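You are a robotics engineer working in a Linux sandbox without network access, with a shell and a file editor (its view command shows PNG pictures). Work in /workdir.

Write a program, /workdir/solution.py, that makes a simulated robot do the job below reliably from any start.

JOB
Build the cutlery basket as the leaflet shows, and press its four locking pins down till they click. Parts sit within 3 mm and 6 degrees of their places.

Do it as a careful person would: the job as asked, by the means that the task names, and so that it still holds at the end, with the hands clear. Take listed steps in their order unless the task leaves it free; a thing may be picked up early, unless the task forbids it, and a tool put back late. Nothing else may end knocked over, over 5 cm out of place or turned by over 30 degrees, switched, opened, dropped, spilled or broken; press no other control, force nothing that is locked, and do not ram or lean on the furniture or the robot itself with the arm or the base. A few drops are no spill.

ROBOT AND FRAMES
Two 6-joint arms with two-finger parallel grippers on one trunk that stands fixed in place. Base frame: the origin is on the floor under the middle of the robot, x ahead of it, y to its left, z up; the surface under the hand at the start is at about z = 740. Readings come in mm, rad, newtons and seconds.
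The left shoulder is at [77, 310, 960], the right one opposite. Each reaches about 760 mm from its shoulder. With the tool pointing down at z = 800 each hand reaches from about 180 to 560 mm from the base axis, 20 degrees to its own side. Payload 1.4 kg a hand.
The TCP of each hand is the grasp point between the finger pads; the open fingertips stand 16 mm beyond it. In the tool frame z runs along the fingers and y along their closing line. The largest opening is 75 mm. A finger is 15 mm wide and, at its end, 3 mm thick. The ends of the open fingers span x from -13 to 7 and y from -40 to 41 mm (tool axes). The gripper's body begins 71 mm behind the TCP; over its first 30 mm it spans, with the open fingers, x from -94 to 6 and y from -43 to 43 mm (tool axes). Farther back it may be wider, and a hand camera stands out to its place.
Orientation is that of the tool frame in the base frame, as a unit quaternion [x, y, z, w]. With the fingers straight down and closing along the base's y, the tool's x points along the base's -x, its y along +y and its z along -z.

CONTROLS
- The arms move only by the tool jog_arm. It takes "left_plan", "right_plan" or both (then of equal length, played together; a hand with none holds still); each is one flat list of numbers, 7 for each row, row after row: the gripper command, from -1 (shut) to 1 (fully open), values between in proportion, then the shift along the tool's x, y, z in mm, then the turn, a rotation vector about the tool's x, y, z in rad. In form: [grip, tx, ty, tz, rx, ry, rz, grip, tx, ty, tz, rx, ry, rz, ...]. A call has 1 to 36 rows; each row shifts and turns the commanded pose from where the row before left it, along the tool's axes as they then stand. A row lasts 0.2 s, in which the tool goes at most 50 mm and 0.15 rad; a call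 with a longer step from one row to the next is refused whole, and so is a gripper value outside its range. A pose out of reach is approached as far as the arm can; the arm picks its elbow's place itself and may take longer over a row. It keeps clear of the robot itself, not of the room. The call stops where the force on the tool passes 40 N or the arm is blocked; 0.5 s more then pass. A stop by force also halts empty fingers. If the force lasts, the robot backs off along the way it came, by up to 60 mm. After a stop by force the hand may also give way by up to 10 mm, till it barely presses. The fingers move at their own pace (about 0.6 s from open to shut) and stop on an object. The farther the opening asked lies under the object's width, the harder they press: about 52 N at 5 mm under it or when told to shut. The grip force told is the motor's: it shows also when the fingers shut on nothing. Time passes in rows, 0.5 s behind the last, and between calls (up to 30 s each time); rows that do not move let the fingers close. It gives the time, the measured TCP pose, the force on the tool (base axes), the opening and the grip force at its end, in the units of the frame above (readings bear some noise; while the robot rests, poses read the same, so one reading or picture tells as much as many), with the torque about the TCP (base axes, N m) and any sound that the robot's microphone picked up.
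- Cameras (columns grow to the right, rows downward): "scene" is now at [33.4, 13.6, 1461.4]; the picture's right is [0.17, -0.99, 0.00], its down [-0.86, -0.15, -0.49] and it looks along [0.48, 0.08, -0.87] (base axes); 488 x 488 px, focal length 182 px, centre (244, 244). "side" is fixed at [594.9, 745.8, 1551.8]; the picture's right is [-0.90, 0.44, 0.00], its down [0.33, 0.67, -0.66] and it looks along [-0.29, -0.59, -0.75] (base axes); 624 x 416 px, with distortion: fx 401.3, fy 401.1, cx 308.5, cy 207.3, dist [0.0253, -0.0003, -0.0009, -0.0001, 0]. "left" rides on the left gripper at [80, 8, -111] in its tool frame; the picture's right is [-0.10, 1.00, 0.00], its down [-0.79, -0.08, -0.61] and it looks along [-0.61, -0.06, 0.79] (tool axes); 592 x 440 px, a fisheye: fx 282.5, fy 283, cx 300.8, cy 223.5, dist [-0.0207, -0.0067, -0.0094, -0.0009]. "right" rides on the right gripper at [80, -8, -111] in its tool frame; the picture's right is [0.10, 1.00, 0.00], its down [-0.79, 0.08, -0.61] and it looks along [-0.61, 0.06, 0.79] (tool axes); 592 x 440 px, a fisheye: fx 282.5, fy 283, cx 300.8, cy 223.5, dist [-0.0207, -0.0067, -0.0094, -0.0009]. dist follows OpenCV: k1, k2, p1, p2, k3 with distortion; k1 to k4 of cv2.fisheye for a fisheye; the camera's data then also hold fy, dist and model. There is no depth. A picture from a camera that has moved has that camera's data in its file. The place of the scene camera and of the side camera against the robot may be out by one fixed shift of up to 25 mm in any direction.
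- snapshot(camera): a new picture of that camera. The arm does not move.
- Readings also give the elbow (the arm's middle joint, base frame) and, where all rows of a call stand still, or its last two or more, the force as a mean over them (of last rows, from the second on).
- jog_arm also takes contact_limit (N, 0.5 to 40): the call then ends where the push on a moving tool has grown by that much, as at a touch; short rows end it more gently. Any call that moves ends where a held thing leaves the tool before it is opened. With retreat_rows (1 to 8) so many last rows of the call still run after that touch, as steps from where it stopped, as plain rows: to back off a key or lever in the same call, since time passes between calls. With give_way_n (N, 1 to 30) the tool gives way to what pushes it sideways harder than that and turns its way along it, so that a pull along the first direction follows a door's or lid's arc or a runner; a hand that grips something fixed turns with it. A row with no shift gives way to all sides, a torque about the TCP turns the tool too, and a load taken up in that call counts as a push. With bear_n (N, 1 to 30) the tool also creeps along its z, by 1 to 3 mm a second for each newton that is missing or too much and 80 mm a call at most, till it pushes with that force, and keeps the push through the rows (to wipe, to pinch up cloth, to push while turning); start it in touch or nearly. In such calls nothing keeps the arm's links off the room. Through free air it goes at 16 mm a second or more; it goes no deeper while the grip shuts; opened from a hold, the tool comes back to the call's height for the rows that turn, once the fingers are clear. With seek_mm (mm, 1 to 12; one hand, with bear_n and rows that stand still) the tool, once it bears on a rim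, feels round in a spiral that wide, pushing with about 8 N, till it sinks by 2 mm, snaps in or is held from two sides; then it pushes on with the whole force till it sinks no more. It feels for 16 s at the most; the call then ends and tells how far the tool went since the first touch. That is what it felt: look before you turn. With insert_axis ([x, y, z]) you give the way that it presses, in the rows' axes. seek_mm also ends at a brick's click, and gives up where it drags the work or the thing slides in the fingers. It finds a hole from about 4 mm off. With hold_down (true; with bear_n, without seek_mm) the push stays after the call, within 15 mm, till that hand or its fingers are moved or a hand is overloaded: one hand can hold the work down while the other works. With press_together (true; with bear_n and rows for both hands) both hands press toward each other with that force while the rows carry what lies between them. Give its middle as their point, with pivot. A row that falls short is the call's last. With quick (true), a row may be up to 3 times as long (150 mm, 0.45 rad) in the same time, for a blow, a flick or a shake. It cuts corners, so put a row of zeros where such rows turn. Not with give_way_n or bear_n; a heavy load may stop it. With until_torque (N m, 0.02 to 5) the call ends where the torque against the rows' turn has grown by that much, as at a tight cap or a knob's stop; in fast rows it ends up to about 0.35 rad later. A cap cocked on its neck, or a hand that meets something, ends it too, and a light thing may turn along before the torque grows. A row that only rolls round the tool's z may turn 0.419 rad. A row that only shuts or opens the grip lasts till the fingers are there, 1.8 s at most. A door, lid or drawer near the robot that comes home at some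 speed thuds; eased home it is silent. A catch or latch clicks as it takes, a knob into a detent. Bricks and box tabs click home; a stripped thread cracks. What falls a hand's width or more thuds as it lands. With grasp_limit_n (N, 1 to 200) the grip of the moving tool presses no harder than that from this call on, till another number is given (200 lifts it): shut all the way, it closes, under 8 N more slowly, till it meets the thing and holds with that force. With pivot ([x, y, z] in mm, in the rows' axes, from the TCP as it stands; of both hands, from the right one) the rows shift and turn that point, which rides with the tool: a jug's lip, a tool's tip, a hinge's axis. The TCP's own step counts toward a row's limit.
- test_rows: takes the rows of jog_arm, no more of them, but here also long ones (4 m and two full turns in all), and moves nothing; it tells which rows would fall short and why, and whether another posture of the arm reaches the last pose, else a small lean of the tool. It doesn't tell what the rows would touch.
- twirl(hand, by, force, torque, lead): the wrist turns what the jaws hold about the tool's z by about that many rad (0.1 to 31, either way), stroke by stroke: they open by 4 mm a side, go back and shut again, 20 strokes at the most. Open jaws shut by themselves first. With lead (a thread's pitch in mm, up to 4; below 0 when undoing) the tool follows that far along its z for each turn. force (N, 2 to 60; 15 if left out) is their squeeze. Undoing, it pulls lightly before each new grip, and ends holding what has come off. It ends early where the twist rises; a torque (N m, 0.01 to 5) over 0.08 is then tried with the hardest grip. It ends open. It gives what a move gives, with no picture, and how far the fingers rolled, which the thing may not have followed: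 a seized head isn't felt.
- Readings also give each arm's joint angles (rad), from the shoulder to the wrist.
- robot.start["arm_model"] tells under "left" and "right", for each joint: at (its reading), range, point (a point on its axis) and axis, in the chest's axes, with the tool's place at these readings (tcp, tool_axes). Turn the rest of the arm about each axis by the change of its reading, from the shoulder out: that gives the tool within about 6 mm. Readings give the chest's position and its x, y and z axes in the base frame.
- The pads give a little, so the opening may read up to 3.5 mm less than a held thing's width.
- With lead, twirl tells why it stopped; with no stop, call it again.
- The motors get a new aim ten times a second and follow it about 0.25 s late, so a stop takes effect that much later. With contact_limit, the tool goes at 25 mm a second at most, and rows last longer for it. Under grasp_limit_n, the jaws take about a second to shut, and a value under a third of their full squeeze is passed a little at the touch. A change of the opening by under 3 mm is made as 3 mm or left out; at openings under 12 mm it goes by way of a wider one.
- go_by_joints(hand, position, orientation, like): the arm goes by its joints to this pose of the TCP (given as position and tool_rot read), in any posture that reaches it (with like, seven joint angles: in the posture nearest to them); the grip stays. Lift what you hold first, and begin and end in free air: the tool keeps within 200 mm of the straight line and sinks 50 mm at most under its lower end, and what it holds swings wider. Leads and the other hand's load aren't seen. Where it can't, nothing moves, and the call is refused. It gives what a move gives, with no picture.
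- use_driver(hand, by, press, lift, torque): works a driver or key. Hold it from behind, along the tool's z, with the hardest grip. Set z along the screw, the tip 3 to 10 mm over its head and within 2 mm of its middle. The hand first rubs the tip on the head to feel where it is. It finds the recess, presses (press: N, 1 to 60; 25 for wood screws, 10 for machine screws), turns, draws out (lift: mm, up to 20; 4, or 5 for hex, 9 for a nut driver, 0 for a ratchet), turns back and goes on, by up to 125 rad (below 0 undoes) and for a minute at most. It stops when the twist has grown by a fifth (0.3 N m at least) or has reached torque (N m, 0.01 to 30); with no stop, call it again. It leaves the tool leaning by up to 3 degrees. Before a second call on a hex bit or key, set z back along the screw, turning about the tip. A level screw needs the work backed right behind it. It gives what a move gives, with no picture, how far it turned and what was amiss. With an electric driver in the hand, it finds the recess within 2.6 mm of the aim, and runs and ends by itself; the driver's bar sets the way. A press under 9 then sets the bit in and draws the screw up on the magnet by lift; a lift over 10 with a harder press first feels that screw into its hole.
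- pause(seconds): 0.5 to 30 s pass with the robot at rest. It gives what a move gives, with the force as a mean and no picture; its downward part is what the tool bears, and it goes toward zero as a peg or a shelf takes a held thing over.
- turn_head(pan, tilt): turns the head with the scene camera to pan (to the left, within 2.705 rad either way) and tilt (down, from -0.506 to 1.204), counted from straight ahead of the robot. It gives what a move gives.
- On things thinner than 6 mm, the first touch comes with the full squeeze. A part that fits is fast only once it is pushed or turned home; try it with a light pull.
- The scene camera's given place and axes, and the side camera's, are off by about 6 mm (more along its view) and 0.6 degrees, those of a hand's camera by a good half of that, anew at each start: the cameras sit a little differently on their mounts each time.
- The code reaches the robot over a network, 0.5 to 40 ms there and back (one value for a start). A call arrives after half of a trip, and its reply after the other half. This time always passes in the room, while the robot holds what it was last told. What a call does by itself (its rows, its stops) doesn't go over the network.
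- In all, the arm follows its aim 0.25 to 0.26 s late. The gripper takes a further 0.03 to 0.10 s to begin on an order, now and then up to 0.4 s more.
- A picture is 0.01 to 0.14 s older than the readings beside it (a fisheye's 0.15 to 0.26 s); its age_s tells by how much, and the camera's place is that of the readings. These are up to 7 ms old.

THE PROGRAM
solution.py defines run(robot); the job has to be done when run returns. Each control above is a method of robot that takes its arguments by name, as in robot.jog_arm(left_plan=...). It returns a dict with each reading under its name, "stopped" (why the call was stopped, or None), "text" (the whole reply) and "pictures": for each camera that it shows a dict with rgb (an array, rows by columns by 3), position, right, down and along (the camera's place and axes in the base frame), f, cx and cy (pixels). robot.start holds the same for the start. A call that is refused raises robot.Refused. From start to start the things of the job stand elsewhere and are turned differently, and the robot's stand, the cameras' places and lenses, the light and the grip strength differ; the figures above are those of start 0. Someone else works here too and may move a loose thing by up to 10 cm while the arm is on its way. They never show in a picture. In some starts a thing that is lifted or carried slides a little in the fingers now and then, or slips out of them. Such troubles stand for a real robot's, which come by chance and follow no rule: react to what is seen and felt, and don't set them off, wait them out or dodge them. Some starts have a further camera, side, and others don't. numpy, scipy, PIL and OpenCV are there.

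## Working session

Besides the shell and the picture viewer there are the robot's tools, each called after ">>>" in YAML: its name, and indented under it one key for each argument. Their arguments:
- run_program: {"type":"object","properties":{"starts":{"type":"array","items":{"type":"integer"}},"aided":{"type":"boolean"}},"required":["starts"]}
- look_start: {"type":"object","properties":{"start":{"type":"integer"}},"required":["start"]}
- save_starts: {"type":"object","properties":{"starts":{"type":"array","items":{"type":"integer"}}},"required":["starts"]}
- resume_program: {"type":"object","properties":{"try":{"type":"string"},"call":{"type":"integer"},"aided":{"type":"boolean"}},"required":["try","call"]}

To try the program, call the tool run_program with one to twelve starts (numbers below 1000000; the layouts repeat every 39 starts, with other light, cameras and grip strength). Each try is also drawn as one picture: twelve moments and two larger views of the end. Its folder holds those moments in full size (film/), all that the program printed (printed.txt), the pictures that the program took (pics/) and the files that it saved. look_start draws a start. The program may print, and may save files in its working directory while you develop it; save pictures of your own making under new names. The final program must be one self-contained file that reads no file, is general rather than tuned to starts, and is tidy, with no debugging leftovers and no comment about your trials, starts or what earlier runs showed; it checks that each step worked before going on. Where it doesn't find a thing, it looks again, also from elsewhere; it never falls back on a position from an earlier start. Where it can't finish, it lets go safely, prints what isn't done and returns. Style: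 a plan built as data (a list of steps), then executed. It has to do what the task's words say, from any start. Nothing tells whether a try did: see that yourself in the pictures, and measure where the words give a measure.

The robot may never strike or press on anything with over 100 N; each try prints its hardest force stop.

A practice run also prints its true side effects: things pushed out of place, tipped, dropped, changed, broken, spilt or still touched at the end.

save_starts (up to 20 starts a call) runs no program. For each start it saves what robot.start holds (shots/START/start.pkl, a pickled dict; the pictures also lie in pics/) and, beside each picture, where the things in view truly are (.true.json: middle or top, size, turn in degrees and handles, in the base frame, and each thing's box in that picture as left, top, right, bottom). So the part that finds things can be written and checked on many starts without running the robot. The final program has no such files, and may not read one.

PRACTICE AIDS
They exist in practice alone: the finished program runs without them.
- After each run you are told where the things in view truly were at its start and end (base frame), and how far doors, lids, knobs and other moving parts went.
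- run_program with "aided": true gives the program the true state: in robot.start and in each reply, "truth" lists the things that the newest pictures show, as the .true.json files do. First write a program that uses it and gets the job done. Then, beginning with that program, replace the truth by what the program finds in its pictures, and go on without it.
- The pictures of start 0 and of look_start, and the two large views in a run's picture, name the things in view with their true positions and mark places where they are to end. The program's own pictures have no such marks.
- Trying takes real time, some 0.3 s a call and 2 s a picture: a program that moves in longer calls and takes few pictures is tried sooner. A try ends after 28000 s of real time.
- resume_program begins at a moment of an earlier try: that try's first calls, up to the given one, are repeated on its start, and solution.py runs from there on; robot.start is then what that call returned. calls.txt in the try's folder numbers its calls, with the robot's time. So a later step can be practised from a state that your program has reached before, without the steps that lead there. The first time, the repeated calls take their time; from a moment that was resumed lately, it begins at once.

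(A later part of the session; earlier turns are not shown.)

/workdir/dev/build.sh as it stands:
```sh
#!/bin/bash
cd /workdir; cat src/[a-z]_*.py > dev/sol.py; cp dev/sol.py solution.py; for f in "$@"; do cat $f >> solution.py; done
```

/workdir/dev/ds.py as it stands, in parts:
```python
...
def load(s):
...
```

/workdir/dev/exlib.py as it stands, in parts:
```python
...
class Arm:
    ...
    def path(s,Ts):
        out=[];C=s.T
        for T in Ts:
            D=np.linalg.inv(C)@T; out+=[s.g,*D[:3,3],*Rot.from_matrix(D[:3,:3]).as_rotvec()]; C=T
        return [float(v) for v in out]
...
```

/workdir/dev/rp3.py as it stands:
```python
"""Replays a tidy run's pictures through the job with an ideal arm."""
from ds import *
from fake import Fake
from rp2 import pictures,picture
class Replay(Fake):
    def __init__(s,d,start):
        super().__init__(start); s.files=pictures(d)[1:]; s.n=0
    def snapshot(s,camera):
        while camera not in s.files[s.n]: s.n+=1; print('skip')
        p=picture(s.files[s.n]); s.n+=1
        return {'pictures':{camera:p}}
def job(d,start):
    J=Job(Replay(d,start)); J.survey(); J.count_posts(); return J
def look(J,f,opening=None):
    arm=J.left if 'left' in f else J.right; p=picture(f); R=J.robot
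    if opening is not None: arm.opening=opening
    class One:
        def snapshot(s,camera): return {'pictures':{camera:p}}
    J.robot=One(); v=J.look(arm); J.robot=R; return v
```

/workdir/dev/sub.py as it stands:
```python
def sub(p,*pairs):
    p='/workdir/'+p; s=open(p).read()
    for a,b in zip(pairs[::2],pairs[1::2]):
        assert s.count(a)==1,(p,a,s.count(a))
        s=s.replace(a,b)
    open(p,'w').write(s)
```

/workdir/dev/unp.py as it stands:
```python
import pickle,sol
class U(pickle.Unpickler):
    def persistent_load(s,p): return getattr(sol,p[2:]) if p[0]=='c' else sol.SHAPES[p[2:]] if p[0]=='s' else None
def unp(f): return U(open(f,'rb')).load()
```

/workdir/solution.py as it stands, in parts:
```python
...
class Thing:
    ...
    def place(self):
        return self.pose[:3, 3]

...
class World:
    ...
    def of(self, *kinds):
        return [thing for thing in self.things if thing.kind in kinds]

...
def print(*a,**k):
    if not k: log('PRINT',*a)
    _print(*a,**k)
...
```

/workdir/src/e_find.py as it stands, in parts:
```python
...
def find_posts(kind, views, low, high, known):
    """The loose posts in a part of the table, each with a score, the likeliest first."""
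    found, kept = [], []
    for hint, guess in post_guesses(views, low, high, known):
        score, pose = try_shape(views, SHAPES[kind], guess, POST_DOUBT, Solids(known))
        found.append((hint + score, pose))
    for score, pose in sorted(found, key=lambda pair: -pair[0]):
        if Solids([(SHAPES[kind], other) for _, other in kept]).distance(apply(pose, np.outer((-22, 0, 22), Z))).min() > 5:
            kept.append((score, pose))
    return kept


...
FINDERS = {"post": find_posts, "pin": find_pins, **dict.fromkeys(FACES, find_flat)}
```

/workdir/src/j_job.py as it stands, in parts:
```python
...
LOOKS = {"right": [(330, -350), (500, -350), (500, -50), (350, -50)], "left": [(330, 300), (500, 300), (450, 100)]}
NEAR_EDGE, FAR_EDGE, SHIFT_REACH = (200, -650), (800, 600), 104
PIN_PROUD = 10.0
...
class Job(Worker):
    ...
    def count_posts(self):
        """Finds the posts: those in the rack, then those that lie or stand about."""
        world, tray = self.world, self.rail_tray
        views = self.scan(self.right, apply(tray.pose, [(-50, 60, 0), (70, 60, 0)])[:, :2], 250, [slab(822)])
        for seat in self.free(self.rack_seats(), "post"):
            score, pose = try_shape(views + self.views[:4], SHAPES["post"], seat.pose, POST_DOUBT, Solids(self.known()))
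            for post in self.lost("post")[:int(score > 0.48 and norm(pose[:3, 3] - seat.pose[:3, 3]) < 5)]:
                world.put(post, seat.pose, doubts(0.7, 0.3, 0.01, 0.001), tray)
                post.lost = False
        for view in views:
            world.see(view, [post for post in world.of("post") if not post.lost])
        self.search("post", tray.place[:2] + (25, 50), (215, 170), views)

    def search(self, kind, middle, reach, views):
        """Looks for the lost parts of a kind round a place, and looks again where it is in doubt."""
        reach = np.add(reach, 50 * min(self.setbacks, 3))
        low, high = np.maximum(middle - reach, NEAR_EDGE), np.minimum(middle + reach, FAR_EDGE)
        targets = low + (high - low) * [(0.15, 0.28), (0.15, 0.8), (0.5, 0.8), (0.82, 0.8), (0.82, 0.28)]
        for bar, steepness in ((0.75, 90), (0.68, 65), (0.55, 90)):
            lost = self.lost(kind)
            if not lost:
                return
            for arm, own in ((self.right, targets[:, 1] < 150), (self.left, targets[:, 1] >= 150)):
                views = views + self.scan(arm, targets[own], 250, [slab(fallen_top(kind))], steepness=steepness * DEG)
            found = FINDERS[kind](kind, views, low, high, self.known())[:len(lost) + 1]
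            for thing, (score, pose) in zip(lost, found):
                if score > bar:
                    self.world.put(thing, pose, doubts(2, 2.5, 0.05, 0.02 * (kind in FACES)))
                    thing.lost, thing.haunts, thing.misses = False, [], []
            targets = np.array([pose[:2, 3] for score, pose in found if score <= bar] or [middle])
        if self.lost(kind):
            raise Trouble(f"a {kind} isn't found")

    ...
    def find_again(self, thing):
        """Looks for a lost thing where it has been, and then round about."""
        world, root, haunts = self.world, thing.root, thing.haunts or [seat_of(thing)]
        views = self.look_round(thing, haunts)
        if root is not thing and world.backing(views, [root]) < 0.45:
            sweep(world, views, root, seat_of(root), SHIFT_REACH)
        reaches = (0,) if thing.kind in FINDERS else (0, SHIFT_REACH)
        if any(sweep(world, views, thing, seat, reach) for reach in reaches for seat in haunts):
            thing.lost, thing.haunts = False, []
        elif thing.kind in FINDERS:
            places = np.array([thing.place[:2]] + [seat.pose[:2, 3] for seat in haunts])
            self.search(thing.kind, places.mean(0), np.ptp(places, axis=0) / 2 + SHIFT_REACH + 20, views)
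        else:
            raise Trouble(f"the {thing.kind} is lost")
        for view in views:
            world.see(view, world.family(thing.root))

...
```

```bash
cd /workdir && cp -r src old/src_b15 && python3 - <<'E'
import sys; sys.path.insert(0,'dev')
from sub import sub
sub('src/e_find.py', '''        found.append((hint + score, pose))
    for score, pose in sorted(found''', '''        if ((low < pose[:2, 3]) & (pose[:2, 3] < high)).all():
            found.append((hint + score, pose))
    for score, pose in sorted(found''')
sub('src/j_job.py', '''NEAR_EDGE, FAR_EDGE, SHIFT_REACH = (200, -650), (800, 600), 104''', '''NEAR_EDGE, FAR_CORNER, BEYOND_TRAY, SHIFT_REACH = 200, (800, 600), 175, 104''')
sub('src/j_job.py', '''        low, high = np.maximum(middle - reach, NEAR_EDGE), np.minimum(middle + reach, FAR_EDGE)
''', '''        low = np.maximum(middle - reach, (NEAR_EDGE, self.rail_tray.place[1] - BEYOND_TRAY))
        high = np.minimum(middle + reach, FAR_CORNER)
''')
sub('src/j_job.py', '''        self.search("post", tray.place[:2] + (25, 50), (215, 170), views)
''', '''        self.search_round_tray(views)

    def search_round_tray(self, views):
        self.search("post", self.rail_tray.place[:2] + (25, 50), (215, 170), views)
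''')
sub('src/j_job.py', '''        elif thing.kind in FINDERS:
            places =''', '''        elif thing.kind == "post" and self.setbacks > 2 and self.setbacks % 2 == 0:
            self.search_round_tray(views)
        elif thing.kind in FINDERS:
            places =''')
sub('src/j_job.py', '''        """Looks for a lost thing where it has been, and then round about."""''', '''        """Looks for a lost thing where it has been, then round about; for a post also wherever posts may lie."""''')
E
grep -n "FAR_EDGE\|NEAR_EDGE" src/*.py; dev/build.sh && python3 -m py_compile solution.py && cd dev && export OPENBLAS_NUM_THREADS=1 && cat > /tmp/t.py <<'E'
import sys; sys.path.insert(0,'/workdir/dev')
import rp3, sol, numpy as np
s=int(sys.argv[1])
j=rp3.job(f'/workdir/runs/034_start{s}',s)
print(s,[(t.place.round().tolist(),t.lost) for t in j.world.of('post')])
E
(timeout 120 python3 /tmp/t.py 209 2>&1 | tail -3 | cut -c1-300 & timeout 120 python3 /tmp/t.py 204 2>&1 | tail -3 | cut -c1-300; wait)
```

```text
src/j_job.py:4:NEAR_EDGE, FAR_CORNER, BEYOND_TRAY, SHIFT_REACH = 200, (800, 600), 175, 104
src/j_job.py:111:        low = np.maximum(middle - reach, (NEAR_EDGE, self.rail_tray.place[1] - BEYOND_TRAY))
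    while camera not in s.files[s.n]: s.n+=1; print('skip')
                        ~~~~~~~^^^^^
IndexError: list index out of range
    while camera not in s.files[s.n]: s.n+=1; print('skip')
                        ~~~~~~~^^^^^
IndexError: list index out of range
```

```bash
cd /workdir/runs && for d in *_start34 *_start73 *_start112; do echo $d; grep -hE "TAKE post|PRINT" $d/log.txt 2>/dev/null | head -5 | cut -c1-190; done; sed -n 91,117p 037_start229/log.txt | cut -c1-200; python3 - <<'E'
import glob,json,numpy as np
out=[]
for s in range(39):
    th={}
    for f in glob.glob(f'/workdir/shots/{s}/**/*.true.json',recursive=True):
        d=json.load(open(f))
        for t in (d if isinstance(d,list) else d.get('things',[])):
            m=t.get('middle') or t.get('top')
            if m: th[(t.get('name'),tuple(np.round(m)))]=np.array(m)
    rail=[m for k,m in th.items() if k[0]=='top rail']
    if rail: out+=[(*(m-rail[0])[:2],*m[:2]) for k,m in th.items() if k[0]=='corner post']
out=np.array(out); print(len(out)); print(out.min(0),out.max(0)) if len(out) else print(d if isinstance(d,list) else list(d))
E
```

```text
006_start34
016_start34
[124|42] TAKE post right cost 8.0 at [ 699.6 -303.2  764.4] tool z [0.65, -0.01, -0.76] phi 70 grip [ 6.5  0.  15.6] 42 q [-0.   1.2  1.   0.3  1.6 -0. ]
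[193|64] TAKE post right cost 5.5 at [ 419.7 -301.   769.3] tool z [0.01, -0.22, -0.98] phi -50 grip [-3.5  0.  15. ] 42 q [ 0.2  0.7  1.9  0.7  1.8 -1.3]
[237|86] TAKE post right cost 13.4 at [ 365.8 -263.8  757.1] tool z [0.33, -0.24, -0.92] phi 70 grip [10.3  0.  16.9] 42 q [0.3 0.4 2.3 0.1 1.9 0.2]
[278|110] TAKE post right cost 6.5 at [ 421.2 -304.8  768.8] tool z [0.01, -0.41, -0.91] phi 40 grip [ 2.8  0.  24.1] 42 q [0.1 0.6 1.9 0.7 2.  1.7]
[346|148] PRINT Setback: the basket has slipped out
018_start34
[119|42] TAKE post right cost 14.9 at [ 700.1 -304.3  765. ] tool z [0.68, 0.03, -0.73] phi 80 grip [11.3  0.  15. ] 32 q [-0.   1.1  1.1  0.2  1.5  0. ]
[197|72] TAKE post right cost 6.4 at [ 387.8 -324.2  765.1] tool z [0.46, 0.0, -0.89] phi 40 grip [ 5.4  0.  27.1] 42 q [-0.1  0.2  2.5 -0.1  1.5 -0.1]
[272|102] PRINT Setback: the right arm was stopped in row 7 (right hand): the held thing left the tool; the commanded pose is now the measured one
[312|125] TAKE post right cost 17.9 at [ 362.7 -265.7  759. ] tool z [-0.19, -0.27, -0.94] phi -80 grip [-12.3   0.    9.1] 42 q [0.2 0.8 1.7 0.9 1.8 0.2]
[370|151] TAKE post right cost 7.1 at [ 422.7 -306.2  764.6] tool z [0.03, -0.44, -0.9] phi 40 grip [2.8 0.  8.1] 42 q [0.1 0.6 1.9 0.6 2.  1.6]
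022_start73
[130|42] PRINT Setback: a post isn't found
[243|72] TAKE post right cost 16.5 at [ 361.4 -265.   755.2] tool z [0.19, -0.24, -0.95] phi 75 grip [10.8  0.  22. ] 42 q [0.3 0.5 2.2 0.3 1.8 0.2]
[301|94] TAKE post right cost 6.2 at [ 417.6 -305.6  767.1] tool z [0.05, -0.41, -0.91] phi 40 grip [ 2.8  0.  24.1] 42 q [0.1 0.6 1.9 0.6 2.  1.6]
[352|122] TAKE post right cost 16.6 at [ 696.7 -303.6  759.5] tool z [0.65, -0.22, -0.73] phi 80 grip [11.3  0.  15. ] 32 q [ 0.1  1.2  1.   0.2  1.8 -0. ]
[406|150] TAKE post right cost 6.6 at [ 384.4 -325.5  766.6] tool z [0.46, -0.0, -0.89] phi 40 grip [ 2.8  0.  24.1] 42 q [-0.1  0.3  2.5 -0.1  1.5 -0.1]
027_start112
[175|55] TAKE post right cost 29.5 at [ 364.9 -264.4  756.8] tool z [-0.39, -0.24, -0.89] phi -65 grip [-12.1   0.   18.4] 32 q [0.2 1.  1.3 1.2 1.7 0.3]
[250|88] TAKE post right cost 20.2 at [ 702.2 -301.6  753.8] tool z [0.58, 0.04, -0.81] phi 75 grip [10.8  0.  16. ] 32 q [-0.   1.3  0.7  0.5  1.5 -0.1]
[324|125] TAKE post right cost 7.0 at [ 384.7 -323.3  765.4] tool z [0.46, -0.0, -0.89] phi 40 grip [ 2.8  0.  24.1] 42 q [-0.1  0.3  2.5 -0.1  1.5 -0.1]
[721|386] TAKE post right cost 2.4 at [ 470.7 -353.4  785.8] tool z [0.25, -0.0, -0.97] phi -15 grip [-3.4  0.  11.2] 42 q [-0.1  0.6  1.7  0.5  1.5 -0.1]
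[783|422] TAKE post right cost 3.4 at [ 520.1 -353.   785.5] tool z [0.62, -0.15, -0.77] phi -40 grip [-3.6  0.   9.6] 42 q [-0.1  0.6  2.  -0.1  1.6  0.1]
[291|111] TAKE post right cost 40.7 at [ 363.7 -265.   753.6] tool z [0.21, -0.25, -0.94] phi 80 grip [11.3  0.  21. ] 32 q [0.3 0.4 2.3 0.3 1.9 0.2]
[322|113]   v43/44 r ba:146/0.40! ra:253/0.91(1.9) po:77/0.76 po:48/0.85(2.6) t-e [ 0.8  1.5 -0.2] tilt 90
[324|114]   run 0 [0.1 1.5 0.9] 
[324|115]   v44/45 r ba:110/0.44(1.9) po:76/0.79 t-e [ 0.9  0.8 -0.6] tilt 90
[327|116]   run 0 [1.1 0.8 0.7] 
[327|117]   v45/46 r ba:100/0.44 po:76/0.78 t-e [ 1.   0.7 -0.7] tilt 90
[330|118]   run 0 [-0.3 -0.3 -0.6] 
[330|119]   v46/47 r ba:103/0.43 po:76/0.79 t-e [ 1.1  0.6 -0.8] tilt 90
[334|120]   run 22 [ 2.2 -0.3 -4.9] 
[335|121]   grip 0 19.2
[336|122]   TEXT stopped in row 4 (right hand): the held thing left the tool; the commanded pose is now the measured one
[336|122] PRINT Setback: the right arm was stopped in row 4 (right hand): the held thing left the tool; the commanded pose is now the measured one
[338|123]   grip 32 32.0
[341|126]   grip 75.0 75.0
[342|127] SEEK post [ 362.7 -262.3  770. ]
[346|129]   v47/48 r po:76/0.79 t-e [  2.4  -4.  -14.8] tilt 90
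[350|131]   v48/49 r pi:40/0.92(2.4) le:37/0.82(1.5) po:76/0.79 t-e [  2.4  -4.  -14.8] tilt 90
[350|131]   sweep post 0 True [ 364.1 -268.   754.7] 0.73
[350|131] FOUND post [ 364.2 -267.8  754.9]
[350|131] TAKE post right cost 45.7 at [ 364.2 -267.8  754.9] tool z [-0.4, -0.26, -0.88] phi -65 grip [-12.1   0.   12.4] 32 q [0.2 1.  1.3 1.2 1.7 0.2]
[376|133]   v49/50 r ba:95/0.66(1.2) ra:185/0.81(1.6) po:74/0.80 t-e [0.6 1.2 0.9] tilt 90
[378|134]   run 0 [ 0.7  1.7 -0. ] 
[378|135]   v50/51 r ba:80/0.60(2.3) po:74/0.76 t-e [0.6 1.1 0.8] tilt 90
[381|136]   run 0 [-0.8 -0.4 -0.9] 
[381|137]   v51/52 r ba:76/0.63 po:74/0.74 t-e [0.6 1.2 0.6] tilt 90
[385|138]   run 22 [ 1.5 -0.9 -6.8] 
[385|138] PRINT Setback: the fingers don't get round the post
0
['time_s', 'things']
```

```bash
cd /workdir/dev && export OPENBLAS_NUM_THREADS=1; ls ../runs/034_start209/pics | head -4; ls ../runs/034_start209/pics | wc -l; ls ../runs/037_start209/pics | head -4; ls ../runs/037_start209/pics | wc -l; grep -n "def pictures" -A8 rp2.py; timeout 100 python3 /tmp/t.py 209 2>&1 | uniq -c | tail -22 | cut -c1-200
```

```text
000_left.json
000_left.png
000_right.json
000_right.png
120
000_left.json
000_left.png
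000_right.json
000_right.png
468
23:def pictures(d):
24-    fs=sorted((int(f.split('/')[-1].split('_')[0]),f) for f in glob.glob(f'/workdir/runs/{d}/pics/*.png') if 'left' in f or 'right' in f)
25-    out=[None]
26-    for n,f in fs:
27-        if n: out.append(f)
28-    return out
29-def picture(f):
30-    p=json.load(open(f[:-3]+'json')); p['rgb']=cv2.imread(f)[...,::-1]; return p
      1   File "/workdir/dev/rp3.py", line 13, in job
      1     J=Job(Replay(d,start)); J.survey(); J.count_posts(); return J
      1                             ~~~~~~~~^^
      1   File "/workdir/dev/sol.py", line 2353, in survey
      1     self.views = [view for arm in self.arms for view in self.scan(arm, LOOKS[arm.side], 330, unseen)]
      1                                                         ~~~~~~~~~^^^^^^^^^^^^^^^^^^^^^^^^^^^^^^^^^^^
      1   File "/workdir/dev/sol.py", line 2342, in scan
      1     views = [self.look_at(arm, (*target, TABLE + 20), distance, **wishes) for target in targets + astray]
      1              ~~~~~~~~~~~~^^^^^^^^^^^^^^^^^^^^^^^^^^^^^^^^^^^^^^^^^^^^^^^^
      1   File "/workdir/dev/sol.py", line 1998, in look_at
      1     return self.look(arm)
      1            ~~~~~~~~~^^^^^
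      1   File "/workdir/dev/sol.py", line 1950, in look
      1     world, view = self.world, self.picture(arm)
      1                               ~~~~~~~~~~~~^^^^^
      1   File "/workdir/dev/sol.py", line 1943, in picture
      1     return self.world.view_of(arm, self.robot.snapshot(camera=arm.side)["pictures"][arm.side])
      1                                    ~~~~~~~~~~~~~~~~~~~^^^^^^^^^^^^^^^^^
      1   File "/workdir/dev/rp3.py", line 9, in snapshot
      1     while camera not in s.files[s.n]: s.n+=1; print('skip')
      1                         ~~~~~~~^^^^^
      1 IndexError: list index out of range
```

```bash
cd /workdir/dev && export OPENBLAS_NUM_THREADS=1; cat > /tmp/t.py <<'E'
import sys; sys.path.insert(0,'/workdir/dev')
import rp3, sol, numpy as np
d=sys.argv[1]; s=int(d.split('start')[1])
j=rp3.job(d,s)
print(d,[(t.place.round().tolist(),t.lost) for t in j.world.of('post')])
E
(timeout 150 python3 /tmp/t.py 037_start209 2>&1 | tail -3 | cut -c1-300 & timeout 150 python3 /tmp/t.py 034_start204 2>&1 | tail -3 | cut -c1-300; wait); python3 - <<'E'
import glob,json,numpy as np
out=[]
for s in range(39):
    th={}
    for f in glob.glob(f'/workdir/shots/{s}/**/*.true.json',recursive=True):
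        d=json.load(open(f))
        for t in d['things']:
            m=next((v for k,v in t.items() if k.startswith(('middle','top')) ),None)
            if m: th[(t.get('name'),tuple(np.round(m)))]=np.array(m)
    rail=[m for k,m in th.items() if k[0]=='top rail']
    if rail: out+=[(*(m-rail[0])[:2],*m[:2]) for k,m in th.items() if k[0]=='corner post']
out=np.array(out); print(len(out)); print(out.min(0),out.max(0)) if len(out) else print(d['things'][0])
E
```

```text
037_start209 [([301.0, -375.0, 784.0], False), ([401.0, -363.0, 784.0], False), ([364.0, -241.0, 749.0], False), ([572.0, -275.0, 763.0], False)]
034_start204 [([410.0, -369.0, 771.0], False), ([458.0, -263.0, 765.0], False), ([420.0, -247.0, 768.0], False), ([743.0, -229.0, 765.0], False)]
0
{'name': 'cutlery basket', 'centre': [386.0, -84.0, 775.0], 'size': [280.0, 210.0, 70.0], 'yaw': -76.0, 'tilt': 0, 'foot_top_z': [740.0, 810.0], 'box': [13, 101, 157, 288]}
```

```bash
cd /workdir && python3 - <<'E'
import glob,json,numpy as np
out=[]
for s in range(39):
    th={}
    for f in glob.glob(f'/workdir/shots/{s}/**/*.true.json',recursive=True):
        for t in json.load(open(f))['things']:
            m=t.get('centre')
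            if m: th[(t.get('name'),tuple(np.round(m)))]=np.array(m)
    rail=[m for k,m in th.items() if k[0]=='top rail']
    if rail: out+=[(*(m-rail[0])[:2],*m[:2],s) for k,m in th.items() if k[0]=='corner post']
out=np.array(out); print(len(out)); print(out.min(0),out.max(0))
print(out[(out[:,0]>205)|(out[:,0]<-160)|(out[:,1]>185)|(out[:,1]<-90)])
E
dev/build.sh && python3 -m py_compile solution.py && wc -l solution.py && grep -nE "open\(|pickle|truth|imwrite|TODO|debug|start ?[0-9]|trial " solution.py; grep -n "print(" solution.py
```

```text
156
[-169.  -77.  241. -453.    0.] [214. 188. 736. -58.  38.]
[[ 145.  188.  586.  -58.    4.]
 [-167.  110.  273. -248.    6.]
 [ 132.  188.  450.  -78.   19.]
 [ 214.   -1.  537. -387.   20.]
 [-169.   36.  266. -304.   24.]
 [ 206.   15.  641. -325.   24.]
 [-164.  186.  328. -174.   28.]
 [ 207.   17.  528. -275.   29.]]
2690 solution.py
741:    """What is known of an arm: its readings, and how far the truth lies from them."""
1026:def footprint(view, colour, heights):
1058:    chart, template = footprint(view, BLUE, (6, 35, 66)), band(BASKET_HALF, 110, 24)
1063:    chart = footprint(view, BLUE, (TRAY_FLOOR + RAIL_HIGH - 3,))
1073:    places = best_places(footprint(view, YELLOW, (30, 52, 74)), template, np.arange(-40, 40, 2) * DEG, 1)
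2651:                print(f"Setback: {trouble}")
2687:            print("Not done: " + "; ".join(text for text, *_ in PLAN[done:]))
2690:    print("The basket is built and its four pins are locked.")
```

>>> run_program:
  starts: [300,301,302,303,304,305,306,307,308,309,310,311]

```text
start 300: the program ran to its end; ended at 1164 s after 669 calls; force stops 0; side effects: none; picture: runs/038_start300/film.png
truly, at the start (base frame, mm): cutlery basket middle [462.0, 34.0, 775.0], turned 7.0 degrees; long divider middle [495.0, 318.0, 782.0], turned -1.0 degrees; long divider middle [495.0, 273.0, 782.0], turned -1.0 degrees; short divider middle [496.0, 453.0, 782.0], turned -1.0 degrees; short divider middle [496.0, 408.0, 782.0], turned -1.0 degrees; short divider middle [495.0, 363.0, 782.0], turned -1.0 degrees; top rail middle [491.0, -293.0, 751.0], turned 10.0 degrees; corner post middle [412.0, -281.0, 784.0], turned -80.0 degrees; corner post middle [426.0, -156.0, 775.0], turned -19.0 degrees; corner post middle [510.0, -262.0, 784.0], turned -80.0 degrees; corner post middle [560.0, -253.0, 784.0], turned -80.0 degrees; locking pin middle [423.0, -335.0, 797.0], turned -80.0 degrees; locking pin middle [472.0, -326.0, 797.0], turned -80.0 degrees; locking pin middle [521.0, -317.0, 797.0], turned -80.0 degrees; locking pin middle [571.0, -306.0, 797.0], turned -80.0 degrees; divider tray middle [495.0, 363.0, 752.0], turned -91.0 degrees
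truly, at the end (base frame, mm): cutlery basket middle [406.0, 6.0, 775.0], turned -90.0 degrees; long divider middle [372.0, 6.0, 783.0], turned -90.0 degrees; long divider middle [438.0, 6.0, 783.0], turned -90.0 degrees; short divider middle [405.0, -60.0, 783.0], turned 0.0 degrees; short divider middle [406.0, 7.0, 783.0], turned 0.0 degrees; short divider middle [406.0, 73.0, 783.0], turned 0.0 degrees; top rail middle [406.0, 7.0, 862.0], turned 90.0 degrees; corner post middle [315.0, 133.0, 832.0], turned -75.0 degrees; corner post middle [496.0, -120.0, 832.0], turned -46.0 degrees; corner post middle [498.0, 132.0, 832.0], turned -23.0 degrees; corner post middle [314.0, -119.0, 832.0], turned -119.0 degrees; locking pin middle [315.0, 133.0, 835.0], turned 0.0 degrees; locking pin middle [496.0, -120.0, 835.0], turned -61.0 degrees; locking pin middle [497.0, 132.0, 835.0], turned -30.0 degrees; locking pin middle [314.0, -119.0, 835.0], turned -30.0 degrees; divider tray middle [495.0, 363.0, 752.0], turned -91.0 degrees
Setback: the right arm was stopped in row 4 (right hand): the arm was blocked; the commanded pose is now the measured one
The basket is built and its four pins are locked.

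start 301: the program ran to its end; ended at 1326 s after 786 calls; force stops 0; side effects: none; picture: runs/038_start301/film.png
truly, at the start (base frame, mm): cutlery basket middle [509.0, -43.0, 775.0], turned -84.0 degrees; long divider middle [480.0, 276.0, 782.0], turned -12.0 degrees; long divider middle [471.0, 232.0, 782.0], turned -12.0 degrees; short divider middle [507.0, 408.0, 782.0], turned -12.0 degrees; short divider middle [498.0, 364.0, 782.0], turned -12.0 degrees; short divider middle [489.0, 320.0, 782.0], turned -12.0 degrees; top rail middle [492.0, -360.0, 751.0], turned -4.0 degrees; corner post middle [420.0, -328.0, 784.0], turned -94.0 degrees; corner post middle [328.0, -174.0, 751.0], turned -175.0 degrees; corner post middle [657.0, -427.0, 786.0], turned 52.0 degrees; corner post middle [569.0, -339.0, 784.0], turned -94.0 degrees; locking pin middle [416.0, -384.0, 797.0], turned -94.0 degrees; locking pin middle [466.0, -387.0, 797.0], turned -94.0 degrees; locking pin middle [515.0, -391.0, 797.0], turned -94.0 degrees; locking pin middle [567.0, -393.0, 797.0], turned -94.0 degrees; divider tray middle [489.0, 320.0, 752.0], turned -102.0 degrees
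truly, at the end (base frame, mm): cutlery basket middle [392.0, 1.0, 775.0], turned -89.0 degrees; long divider middle [359.0, 1.0, 783.0], turned -89.0 degrees; long divider middle [425.0, 2.0, 783.0], turned -89.0 degrees; short divider middle [390.0, 68.0, 783.0], turned 1.0 degrees; short divider middle [391.0, 1.0, 783.0], turned 1.0 degrees; short divider middle [393.0, -66.0, 783.0], turned 1.0 degrees; top rail middle [392.0, 1.0, 862.0], turned 91.0 degrees; corner post middle [485.0, -124.0, 832.0], turned -71.0 degrees; corner post middle [302.0, -127.0, 832.0], turned 55.0 degrees; corner post middle [481.0, 128.0, 832.0], turned 79.0 degrees; corner post middle [299.0, 126.0, 832.0], turned -96.0 degrees; locking pin middle [485.0, -124.0, 835.0], turned -59.0 degrees; locking pin middle [303.0, -126.0, 835.0], turned -29.0 degrees; locking pin middle [299.0, 126.0, 835.0], turned 1.0 degrees; locking pin middle [481.0, 128.0, 835.0], turned -44.0 degrees; rail tray middle [493.0, -361.0, 762.0], turned -94.0 degrees
Setback: the post isn't in its seat
The basket is built and its four pins are locked.

start 302: the program ran to its end; ended at 1405 s after 773 calls; force stops 0; side effects: none; picture: runs/038_start302/film.png
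truly, at the start (base frame, mm): cutlery basket middle [391.0, 108.0, 775.0], turned 173.0 degrees; long divider middle [358.0, 344.0, 782.0], turned -1.0 degrees; long divider middle [357.0, 299.0, 782.0], turned -1.0 degrees; short divider middle [360.0, 479.0, 782.0], turned -1.0 degrees; short divider middle [360.0, 434.0, 782.0], turned -1.0 degrees; short divider middle [359.0, 389.0, 782.0], turned -1.0 degrees; top rail middle [321.0, -292.0, 751.0], turned 0.0 degrees; corner post middle [246.0, -265.0, 784.0], turned -90.0 degrees; corner post middle [422.0, -119.0, 751.0], turned 158.0 degrees; corner post middle [457.0, -159.0, 786.0], turned -66.0 degrees; corner post middle [528.0, -275.0, 751.0], turned -93.0 degrees; locking pin middle [247.0, -320.0, 797.0], turned -90.0 degrees; locking pin middle [297.0, -321.0, 797.0], turned -90.0 degrees; locking pin middle [346.0, -321.0, 797.0], turned -90.0 degrees; locking pin middle [398.0, -319.0, 797.0], turned -90.0 degrees; rail tray middle [321.0, -292.0, 762.0], turned -90.0 degrees
truly, at the end (base frame, mm): cutlery basket middle [360.0, 34.0, 775.0], turned -179.0 degrees; long divider middle [359.0, 67.0, 783.0], turned 1.0 degrees; long divider middle [360.0, 1.0, 783.0], turned 1.0 degrees; short divider middle [427.0, 36.0, 783.0], turned -89.0 degrees; short divider middle [293.0, 32.0, 783.0], turned -89.0 degrees; short divider middle [360.0, 34.0, 783.0], turned -89.0 degrees; top rail middle [360.0, 34.0, 862.0], turned 1.0 degrees; corner post middle [232.0, 123.0, 832.0], turned -136.0 degrees; corner post middle [236.0, -60.0, 832.0], turned -155.0 degrees; corner post middle [484.0, 129.0, 832.0], turned 23.0 degrees; corner post middle [488.0, -54.0, 832.0], turned 138.0 degrees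; locking pin middle [484.0, 128.0, 852.0], turned -30.0 degrees; locking pin middle [236.0, -60.0, 844.0], turned -44.0 degrees; locking pin middle [488.0, -54.0, 849.0], turned -29.0 degrees; locking pin middle [518.0, -80.0, 748.0], turned -14.0 degrees; divider tray middle [359.0, 389.0, 752.0], turned -91.0 degrees
Setback: the left arm was stopped in row 8 (left hand): the held thing left the tool; the commanded pose is now the measured one
Setback: the right arm was stopped in row 11 (right hand): the held thing left the tool; the commanded pose is now the measured one
Setback: no hand can take a pin to its seat
Setback: no hand can take a pin to its seat
Setback: no hand can take a pin to its seat
Setback: no hand can take a pin to its seat
Setback: no hand can take a pin to its seat
Setback: no hand can take a pin to its seat
Setback: no hand can take a pin to its seat
Setback: no hand can take a pin to its seat
Setback: no hand can take a pin to its seat
Setback: no hand can take a pin to its seat
Setback: no hand can take a pin to its seat
Setback: no hand can take a pin to its seat
Not done: fit pin 4 of 4; press pin 1 of 4 till it clicks; press pin 2 of 4 till it clicks; press pin 3 of 4 till it clicks; press pin 4 of 4 till it clicks; check the basket; take the hands away

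start 303: the program ran to its end; ended at 1338 s after 760 calls; force stops 0; side effects: none; picture: runs/038_start303/film.png
truly, at the start (base frame, mm): cutlery basket middle [530.0, 90.0, 775.0], turned -84.0 degrees; long divider middle [492.0, 379.0, 782.0], turned 5.0 degrees; long divider middle [495.0, 334.0, 782.0], turned 5.0 degrees; short divider middle [480.0, 514.0, 782.0], turned 5.0 degrees; short divider middle [484.0, 469.0, 782.0], turned 5.0 degrees; short divider middle [488.0, 424.0, 782.0], turned 5.0 degrees; top rail middle [497.0, -236.0, 751.0], turned 2.0 degrees; corner post middle [421.0, -212.0, 784.0], turned -88.0 degrees; corner post middle [426.0, -68.0, 751.0], turned -178.0 degrees; corner post middle [576.0, -73.0, 776.0], turned -99.0 degrees; corner post middle [571.0, -207.0, 784.0], turned -88.0 degrees; locking pin middle [424.0, -267.0, 797.0], turned -88.0 degrees; locking pin middle [474.0, -266.0, 797.0], turned -88.0 degrees; locking pin middle [523.0, -264.0, 797.0], turned -88.0 degrees; locking pin middle [575.0, -261.0, 797.0], turned -88.0 degrees; divider tray middle [488.0, 424.0, 752.0], turned -85.0 degrees
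truly, at the end (base frame, mm): cutlery basket middle [408.0, 64.0, 775.0], turned -90.0 degrees; long divider middle [375.0, 63.0, 783.0], turned -90.0 degrees; long divider middle [441.0, 64.0, 783.0], turned -90.0 degrees; short divider middle [408.0, 131.0, 783.0], turned 0.0 degrees; short divider middle [408.0, 64.0, 783.0], turned 0.0 degrees; short divider middle [408.0, -3.0, 783.0], turned 0.0 degrees; top rail middle [408.0, 63.0, 862.0], turned 91.0 degrees; corner post middle [499.0, -62.0, 832.0], turned -134.0 degrees; corner post middle [317.0, -63.0, 832.0], turned -168.0 degrees; corner post middle [498.0, 190.0, 832.0], turned -158.0 degrees; corner post middle [316.0, 189.0, 832.0], turned -27.0 degrees; locking pin middle [498.0, 190.0, 836.0], turned -45.0 degrees; locking pin middle [317.0, -63.0, 835.0], turned -44.0 degrees; locking pin middle [499.0, -62.0, 835.0], turned -75.0 degrees; locking pin middle [316.0, 189.0, 835.0], turned -14.0 degrees; divider tray middle [488.0, 424.0, 752.0], turned -85.0 degrees
Setback: the short divider isn't where it was
The basket is built and its four pins are locked.

start 304: the program ran to its end; ended at 1158 s after 690 calls; force stops 0; side effects: none; picture: runs/038_start304/film.png
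truly, at the start (base frame, mm): cutlery basket middle [357.0, -19.0, 775.0], turned 91.0 degrees; long divider middle [392.0, 267.0, 782.0], turned -7.0 degrees; long divider middle [387.0, 222.0, 782.0], turned -7.0 degrees; short divider middle [408.0, 401.0, 782.0], turned -7.0 degrees; short divider middle [403.0, 356.0, 782.0], turned -7.0 degrees; short divider middle [397.0, 312.0, 782.0], turned -7.0 degrees; top rail middle [388.0, -344.0, 751.0], turned 1.0 degrees; corner post middle [313.0, -319.0, 784.0], turned -89.0 degrees; corner post middle [363.0, -318.0, 784.0], turned -89.0 degrees; corner post middle [367.0, -266.0, 765.0], turned -129.0 degrees; corner post middle [584.0, -359.0, 751.0], turned 37.0 degrees; locking pin middle [314.0, -374.0, 797.0], turned -89.0 degrees; locking pin middle [364.0, -373.0, 797.0], turned -89.0 degrees; locking pin middle [414.0, -373.0, 797.0], turned -89.0 degrees; locking pin middle [465.0, -370.0, 797.0], turned -89.0 degrees; rail tray middle [388.0, -344.0, 762.0], turned -89.0 degrees
truly, at the end (base frame, mm): cutlery basket middle [357.0, -19.0, 775.0], turned 91.0 degrees; long divider middle [324.0, -20.0, 783.0], turned -89.0 degrees; long divider middle [390.0, -19.0, 783.0], turned -89.0 degrees; short divider middle [356.0, 48.0, 783.0], turned 1.0 degrees; short divider middle [358.0, -86.0, 783.0], turned 1.0 degrees; short divider middle [357.0, -19.0, 783.0], turned 1.0 degrees; top rail middle [357.0, -20.0, 862.0], turned 91.0 degrees; corner post middle [264.0, 105.0, 832.0], turned -95.0 degrees; corner post middle [268.0, -147.0, 832.0], turned -67.0 degrees; corner post middle [446.0, 108.0, 832.0], turned 126.0 degrees; corner post middle [450.0, -144.0, 832.0], turned 146.0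 degrees; locking pin middle [264.0, 105.0, 835.0], turned 30.0 degrees; locking pin middle [268.0, -147.0, 835.0], turned -30.0 degrees; locking pin middle [450.0, -144.0, 835.0], turned -59.0 degrees; locking pin middle [446.0, 108.0, 835.0], turned -29.0 degrees; rail tray middle [388.0, -344.0, 762.0], turned -89.0 degrees
The basket is built and its four pins are locked.

start 305: the program ran to its end; ended at 1638 s after 883 calls; force stops 0; side effects: none; picture: runs/038_start305/film.png
truly, at the start (base frame, mm): cutlery basket middle [388.0, 33.0, 775.0], turned 92.0 degrees; long divider middle [446.0, 313.0, 782.0], turned 6.0 degrees; long divider middle [450.0, 268.0, 782.0], turned 6.0 degrees; short divider middle [433.0, 447.0, 782.0], turned 6.0 degrees; short divider middle [437.0, 402.0, 782.0], turned 6.0 degrees; short divider middle [442.0, 357.0, 782.0], turned 6.0 degrees; top rail middle [426.0, -294.0, 751.0], turned 5.0 degrees; corner post middle [349.0, -274.0, 784.0], turned -85.0 degrees; corner post middle [327.0, -153.0, 775.0], turned -134.0 degrees; corner post middle [626.0, -217.0, 758.0], turned 55.0 degrees; corner post middle [629.0, -265.0, 758.0], turned 58.0 degrees; locking pin middle [355.0, -329.0, 797.0], turned -85.0 degrees; locking pin middle [404.0, -325.0, 797.0], turned -85.0 degrees; locking pin middle [453.0, -321.0, 797.0], turned -85.0 degrees; locking pin middle [505.0, -315.0, 797.0], turned -85.0 degrees; divider tray middle [442.0, 357.0, 752.0], turned -84.0 degrees
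truly, at the end (base frame, mm): cutlery basket middle [354.0, 3.0, 775.0], turned 91.0 degrees; long divider middle [387.0, 3.0, 783.0], turned -89.0 degrees; long divider middle [321.0, 2.0, 783.0], turned -89.0 degrees; short divider middle [353.0, 70.0, 783.0], turned 1.0 degrees; short divider middle [354.0, 3.0, 783.0], turned 1.0 degrees; short divider middle [355.0, -64.0, 783.0], turned 1.0 degrees; top rail middle [354.0, 2.0, 862.0], turned 91.0 degrees; corner post middle [265.0, -125.0, 832.0], turned -69.0 degrees; corner post middle [444.0, 130.0, 832.0], turned 2.0 degrees; corner post middle [262.0, 128.0, 832.0], turned -128.0 degrees; corner post middle [447.0, -122.0, 832.0], turned -22.0 degrees; locking pin middle [265.0, -124.0, 835.0], turned -30.0 degrees; locking pin middle [262.0, 128.0, 835.0], turned 1.0 degrees; locking pin middle [447.0, -122.0, 835.0], turned -60.0 degrees; locking pin middle [444.0, 130.0, 835.0], turned -48.0 degrees; divider tray middle [442.0, 357.0, 752.0], turned -84.0 degrees
Setback: the basket isn't where it was
Setback: the post isn't where it was
Setback: the basket isn't where it was
Setback: the basket isn't where it was
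The basket is built and its four pins are locked.

start 306: the program ran to its end; ended at 1063 s after 624 calls; force stops 0; side effects: none; picture: runs/038_start306/film.png
truly, at the start (base frame, mm): cutlery basket middle [395.0, -1.0, 775.0], turned -87.0 degrees; long divider middle [382.0, 308.0, 782.0], turned -7.0 degrees; long divider middle [377.0, 263.0, 782.0], turned -7.0 degrees; short divider middle [398.0, 442.0, 782.0], turned -7.0 degrees; short divider middle [393.0, 397.0, 782.0], turned -7.0 degrees; short divider middle [387.0, 352.0, 782.0], turned -7.0 degrees; top rail middle [383.0, -327.0, 751.0], turned -10.0 degrees; corner post middle [313.0, -287.0, 784.0], turned -100.0 degrees; corner post middle [362.0, -296.0, 784.0], turned -100.0 degrees; corner post middle [412.0, -304.0, 784.0], turned -100.0 degrees; corner post middle [572.0, -310.0, 775.0], turned 77.0 degrees; locking pin middle [306.0, -339.0, 797.0], turned -100.0 degrees; locking pin middle [353.0, -348.0, 797.0], turned -100.0 degrees; locking pin middle [402.0, -359.0, 797.0], turned -100.0 degrees; locking pin middle [453.0, -366.0, 797.0], turned -100.0 degrees; rail tray middle [383.0, -327.0, 762.0], turned -100.0 degrees
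truly, at the end (base frame, mm): cutlery basket middle [394.0, -1.0, 775.0], turned -87.0 degrees; long divider middle [361.0, -2.0, 783.0], turned -87.0 degrees; long divider middle [427.0, 2.0, 783.0], turned -87.0 degrees; short divider middle [389.0, 66.0, 783.0], turned 4.0 degrees; short divider middle [394.0, 0.0, 783.0], turned 4.0 degrees; short divider middle [398.0, -67.0, 783.0], turned 3.0 degrees; top rail middle [395.0, -1.0, 862.0], turned 93.0 degrees; corner post middle [493.0, -121.0, 832.0], turned -148.0 degrees; corner post middle [311.0, -132.0, 832.0], turned -103.0 degrees; corner post middle [478.0, 130.0, 832.0], turned -19.0 degrees; corner post middle [296.0, 119.0, 832.0], turned 138.0 degrees; locking pin middle [296.0, 119.0, 835.0], turned -41.0 degrees; locking pin middle [311.0, -132.0, 835.0], turned -41.0 degrees; locking pin middle [477.0, 131.0, 835.0], turned -41.0 degrees; locking pin middle [493.0, -121.0, 836.0], turned -71.0 degrees; rail tray middle [383.0, -327.0, 762.0], turned -100.0 degrees
The basket is built and its four pins are locked.

start 307: the program ran to its end; ended at 1315 s after 727 calls; force stops 0; side effects: none; picture: runs/038_start307/film.png
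truly, at the start (base frame, mm): cutlery basket middle [491.0, -58.0, 775.0], turned -93.0 degrees; long divider middle [478.0, 211.0, 782.0], turned -5.0 degrees; long divider middle [474.0, 166.0, 782.0], turned -5.0 degrees; short divider middle [490.0, 346.0, 782.0], turned -5.0 degrees; short divider middle [486.0, 301.0, 782.0], turned -5.0 degrees; short divider middle [482.0, 256.0, 782.0], turned -5.0 degrees; top rail middle [493.0, -379.0, 751.0], turned 1.0 degrees; corner post middle [418.0, -354.0, 784.0], turned -89.0 degrees; corner post middle [364.0, -263.0, 755.0], turned 92.0 degrees; corner post middle [517.0, -351.0, 784.0], turned -89.0 degrees; corner post middle [696.0, -301.0, 759.0], turned -80.0 degrees; locking pin middle [420.0, -409.0, 797.0], turned -89.0 degrees; locking pin middle [469.0, -408.0, 797.0], turned -89.0 degrees; locking pin middle [519.0, -407.0, 797.0], turned -89.0 degrees; locking pin middle [570.0, -404.0, 797.0], turned -89.0 degrees; divider tray middle [482.0, 256.0, 752.0], turned -95.0 degrees
truly, at the end (base frame, mm): cutlery basket middle [409.0, -43.0, 775.0], turned -89.0 degrees; long divider middle [442.0, -43.0, 783.0], turned -89.0 degrees; long divider middle [376.0, -43.0, 783.0], turned -89.0 degrees; short divider middle [408.0, 25.0, 783.0], turned 1.0 degrees; short divider middle [409.0, -43.0, 783.0], turned 1.0 degrees; short divider middle [410.0, -110.0, 783.0], turned 1.0 degrees; top rail middle [409.0, -43.0, 862.0], turned 91.0 degrees; corner post middle [499.0, 84.0, 832.0], turned -45.0 degrees; corner post middle [316.0, 82.0, 832.0], turned 23.0 degrees; corner post middle [502.0, -168.0, 832.0], turned -62.0 degrees; corner post middle [320.0, -171.0, 832.0], turned -22.0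 degrees; locking pin middle [502.0, -168.0, 835.0], turned -59.0 degrees; locking pin middle [320.0, -170.0, 835.0], turned -28.0 degrees; locking pin middle [499.0, 84.0, 836.0], turned -29.0 degrees; locking pin middle [317.0, 82.0, 835.0], turned 1.0 degrees; rail tray middle [492.0, -379.0, 762.0], turned -88.0 degrees
Setback: the fingers don't get round the post
The basket is built and its four pins are locked.

start 308: the program ran to its end; ended at 1097 s after 615 calls; force stops 0; side effects: none; picture: runs/038_start308/film.png
truly, at the start (base frame, mm): cutlery basket middle [572.0, -105.0, 775.0], turned 87.0 degrees; long divider middle [490.0, 169.0, 782.0], turned 1.0 degrees; long divider middle [491.0, 124.0, 782.0], turned 1.0 degrees; short divider middle [488.0, 304.0, 782.0], turned 1.0 degrees; short divider middle [489.0, 259.0, 782.0], turned 1.0 degrees; short divider middle [490.0, 214.0, 782.0], turned 1.0 degrees; top rail middle [470.0, -430.0, 751.0], turned -3.0 degrees; corner post middle [396.0, -399.0, 784.0], turned -93.0 degrees; corner post middle [446.0, -402.0, 784.0], turned -93.0 degrees; corner post middle [496.0, -404.0, 784.0], turned -93.0 degrees; corner post middle [655.0, -415.0, 775.0], turned -80.0 degrees; locking pin middle [393.0, -453.0, 797.0], turned -92.0 degrees; locking pin middle [443.0, -454.0, 797.0], turned -93.0 degrees; locking pin middle [493.0, -458.0, 797.0], turned -93.0 degrees; locking pin middle [545.0, -460.0, 797.0], turned -93.0 degrees; divider tray middle [490.0, 214.0, 752.0], turned -89.0 degrees
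truly, at the end (base frame, mm): cutlery basket middle [394.0, -88.0, 775.0], turned 90.0 degrees; long divider middle [426.0, -88.0, 783.0], turned -90.0 degrees; long divider middle [360.0, -88.0, 783.0], turned -90.0 degrees; short divider middle [394.0, -154.0, 783.0], turned 0.0 degrees; short divider middle [394.0, -87.0, 783.0], turned 0.0 degrees; short divider middle [393.0, -20.0, 783.0], turned 0.0 degrees; top rail middle [393.0, -88.0, 862.0], turned 90.0 degrees; corner post middle [302.0, -214.0, 832.0], turned -105.0 degrees; corner post middle [303.0, 39.0, 832.0], turned -61.0 degrees; corner post middle [485.0, 38.0, 832.0], turned -26.0 degrees; corner post middle [484.0, -214.0, 832.0], turned -108.0 degrees; locking pin middle [484.0, -214.0, 836.0], turned -60.0 degrees; locking pin middle [303.0, -214.0, 835.0], turned -45.0 degrees; locking pin middle [303.0, 39.0, 835.0], turned -32.0 degrees; locking pin middle [485.0, 38.0, 835.0], turned -31.0 degrees; rail tray middle [469.0, -430.0, 762.0], turned -93.0 degrees
Setback: the fingers don't get round the post
The basket is built and its four pins are locked.

start 309: the program ran to its end; ended at 1538 s after 866 calls; force stops 0; side effects: none; picture: runs/038_start309/film.png
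truly, at the start (base frame, mm): cutlery basket middle [361.0, -1.0, 775.0], turned -16.0 degrees; long divider middle [393.0, 250.0, 782.0], turned -1.0 degrees; long divider middle [392.0, 205.0, 782.0], turned -1.0 degrees; short divider middle [395.0, 385.0, 782.0], turned -1.0 degrees; short divider middle [394.0, 340.0, 782.0], turned -1.0 degrees; short divider middle [393.0, 295.0, 782.0], turned -1.0 degrees; top rail middle [367.0, -335.0, 751.0], turned 2.0 degrees; corner post middle [291.0, -310.0, 784.0], turned -88.0 degrees; corner post middle [314.0, -166.0, 751.0], turned -178.0 degrees; corner post middle [406.0, -170.0, 751.0], turned 48.0 degrees; corner post middle [384.0, -255.0, 765.0], turned -50.0 degrees; locking pin middle [293.0, -366.0, 797.0], turned -88.0 degrees; locking pin middle [343.0, -364.0, 797.0], turned -88.0 degrees; locking pin middle [393.0, -363.0, 797.0], turned -88.0 degrees; locking pin middle [444.0, -359.0, 797.0], turned -88.0 degrees; rail tray middle [367.0, -335.0, 762.0], turned -88.0 degrees
truly, at the end (base frame, mm): 
Setback: the left arm was stopped in row 12 (left hand): the held thing left the tool; the commanded pose is now the measured one
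Setback: the fingers don't get round the short divider
Setback: the right arm was stopped in row 6 (right hand): the held thing left the tool; the commanded pose is now the measured one
The basket is built and its four pins are locked.

start 310: the program ran to its end; ended at 1449 s after 764 calls; force stops 0; side effects: none; picture: runs/038_start310/film.png
truly, at the start (base frame, mm): cutlery basket middle [498.0, -61.0, 775.0], turned -82.0 degrees; long divider middle [484.0, 214.0, 782.0], turned -6.0 degrees; long divider middle [480.0, 169.0, 782.0], turned -6.0 degrees; short divider middle [497.0, 348.0, 782.0], turned -6.0 degrees; short divider middle [493.0, 304.0, 782.0], turned -6.0 degrees; short divider middle [489.0, 259.0, 782.0], turned -6.0 degrees; top rail middle [485.0, -390.0, 751.0], turned 0.0 degrees; corner post middle [410.0, -363.0, 784.0], turned -90.0 degrees; corner post middle [393.0, -330.0, 759.0], turned 87.0 degrees; corner post middle [660.0, -248.0, 775.0], turned -148.0 degrees; corner post middle [556.0, -233.0, 751.0], turned -61.0 degrees; locking pin middle [411.0, -419.0, 797.0], turned -90.0 degrees; locking pin middle [460.0, -419.0, 797.0], turned -90.0 degrees; locking pin middle [510.0, -419.0, 797.0], turned -90.0 degrees; locking pin middle [561.0, -417.0, 797.0], turned -90.0 degrees; divider tray middle [489.0, 259.0, 752.0], turned -96.0 degrees
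truly, at the end (base frame, mm): cutlery basket middle [408.0, -33.0, 775.0], turned -90.0 degrees; long divider middle [441.0, -33.0, 783.0], turned -90.0 degrees; long divider middle [375.0, -33.0, 783.0], turned -90.0 degrees; short divider middle [408.0, -100.0, 783.0], turned 0.0 degrees; short divider middle [408.0, -33.0, 783.0], turned 0.0 degrees; short divider middle [408.0, 34.0, 783.0], turned 0.0 degrees; top rail middle [408.0, -34.0, 862.0], turned 90.0 degrees; corner post middle [317.0, 93.0, 832.0], turned -92.0 degrees; corner post middle [499.0, -159.0, 832.0], turned 143.0 degrees; corner post middle [317.0, -159.0, 832.0], turned 76.0 degrees; corner post middle [499.0, 93.0, 832.0], turned 116.0 degrees; locking pin middle [499.0, -159.0, 836.0], turned -44.0 degrees; locking pin middle [317.0, 93.0, 835.0], turned -30.0 degrees; locking pin middle [499.0, 93.0, 835.0], turned -30.0 degrees; locking pin middle [317.0, -159.0, 835.0], turned -30.0 degrees; rail tray middle [485.0, -390.0, 762.0], turned -90.0 degrees
Setback: the basket isn't where it was
The basket is built and its four pins are locked.

start 311: the program ran to its end; ended at 1111 s after 654 calls; force stops 0; side effects: none; picture: runs/038_start311/film.png
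truly, at the start (base frame, mm): cutlery basket middle [385.0, -84.0, 775.0], turned -76.0 degrees; long divider middle [406.0, 224.0, 782.0], turned 5.0 degrees; long divider middle [410.0, 180.0, 782.0], turned 5.0 degrees; short divider middle [395.0, 359.0, 782.0], turned 5.0 degrees; short divider middle [399.0, 314.0, 782.0], turned 5.0 degrees; short divider middle [402.0, 269.0, 782.0], turned 5.0 degrees; top rail middle [373.0, -431.0, 751.0], turned 0.0 degrees; corner post middle [298.0, -404.0, 784.0], turned -90.0 degrees; corner post middle [348.0, -404.0, 784.0], turned -90.0 degrees; corner post middle [398.0, -405.0, 784.0], turned -90.0 degrees; corner post middle [448.0, -405.0, 784.0], turned -90.0 degrees; locking pin middle [299.0, -456.0, 797.0], turned -90.0 degrees; locking pin middle [347.0, -458.0, 797.0], turned -90.0 degrees; locking pin middle [397.0, -457.0, 797.0], turned -90.0 degrees; locking pin middle [447.0, -459.0, 797.0], turned -90.0 degrees; divider tray middle [402.0, 269.0, 752.0], turned -85.0 degrees
truly, at the end (base frame, mm): cutlery basket middle [328.0, -40.0, 775.0], turned -92.0 degrees; long divider middle [361.0, -41.0, 783.0], turned -92.0 degrees; long divider middle [295.0, -39.0, 783.0], turned -92.0 degrees; short divider middle [326.0, -107.0, 783.0], turned -2.0 degrees; short divider middle [330.0, 27.0, 783.0], turned -2.0 degrees; short divider middle [328.0, -40.0, 783.0], turned -2.0 degrees; top rail middle [328.0, -41.0, 862.0], turned 88.0 degrees; corner post middle [241.0, 89.0, 832.0], turned -137.0 degrees; corner post middle [233.0, -163.0, 832.0], turned -80.0 degrees; corner post middle [423.0, 83.0, 832.0], turned 45.0 degrees; corner post middle [415.0, -169.0, 832.0], turned -93.0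 degrees; locking pin middle [241.0, 89.0, 835.0], turned -17.0 degrees; locking pin middle [233.0, -163.0, 835.0], turned 23.0 degrees; locking pin middle [415.0, -169.0, 835.0], turned -60.0 degrees; locking pin middle [423.0, 83.0, 836.0], turned -32.0 degrees; rail tray middle [373.0, -431.0, 762.0], turned -90.0 degrees
Setback: the right arm was stopped in row 13 (right hand): the held thing left the tool; the commanded pose is now the measured one
The basket is built and its four pins are locked.
```

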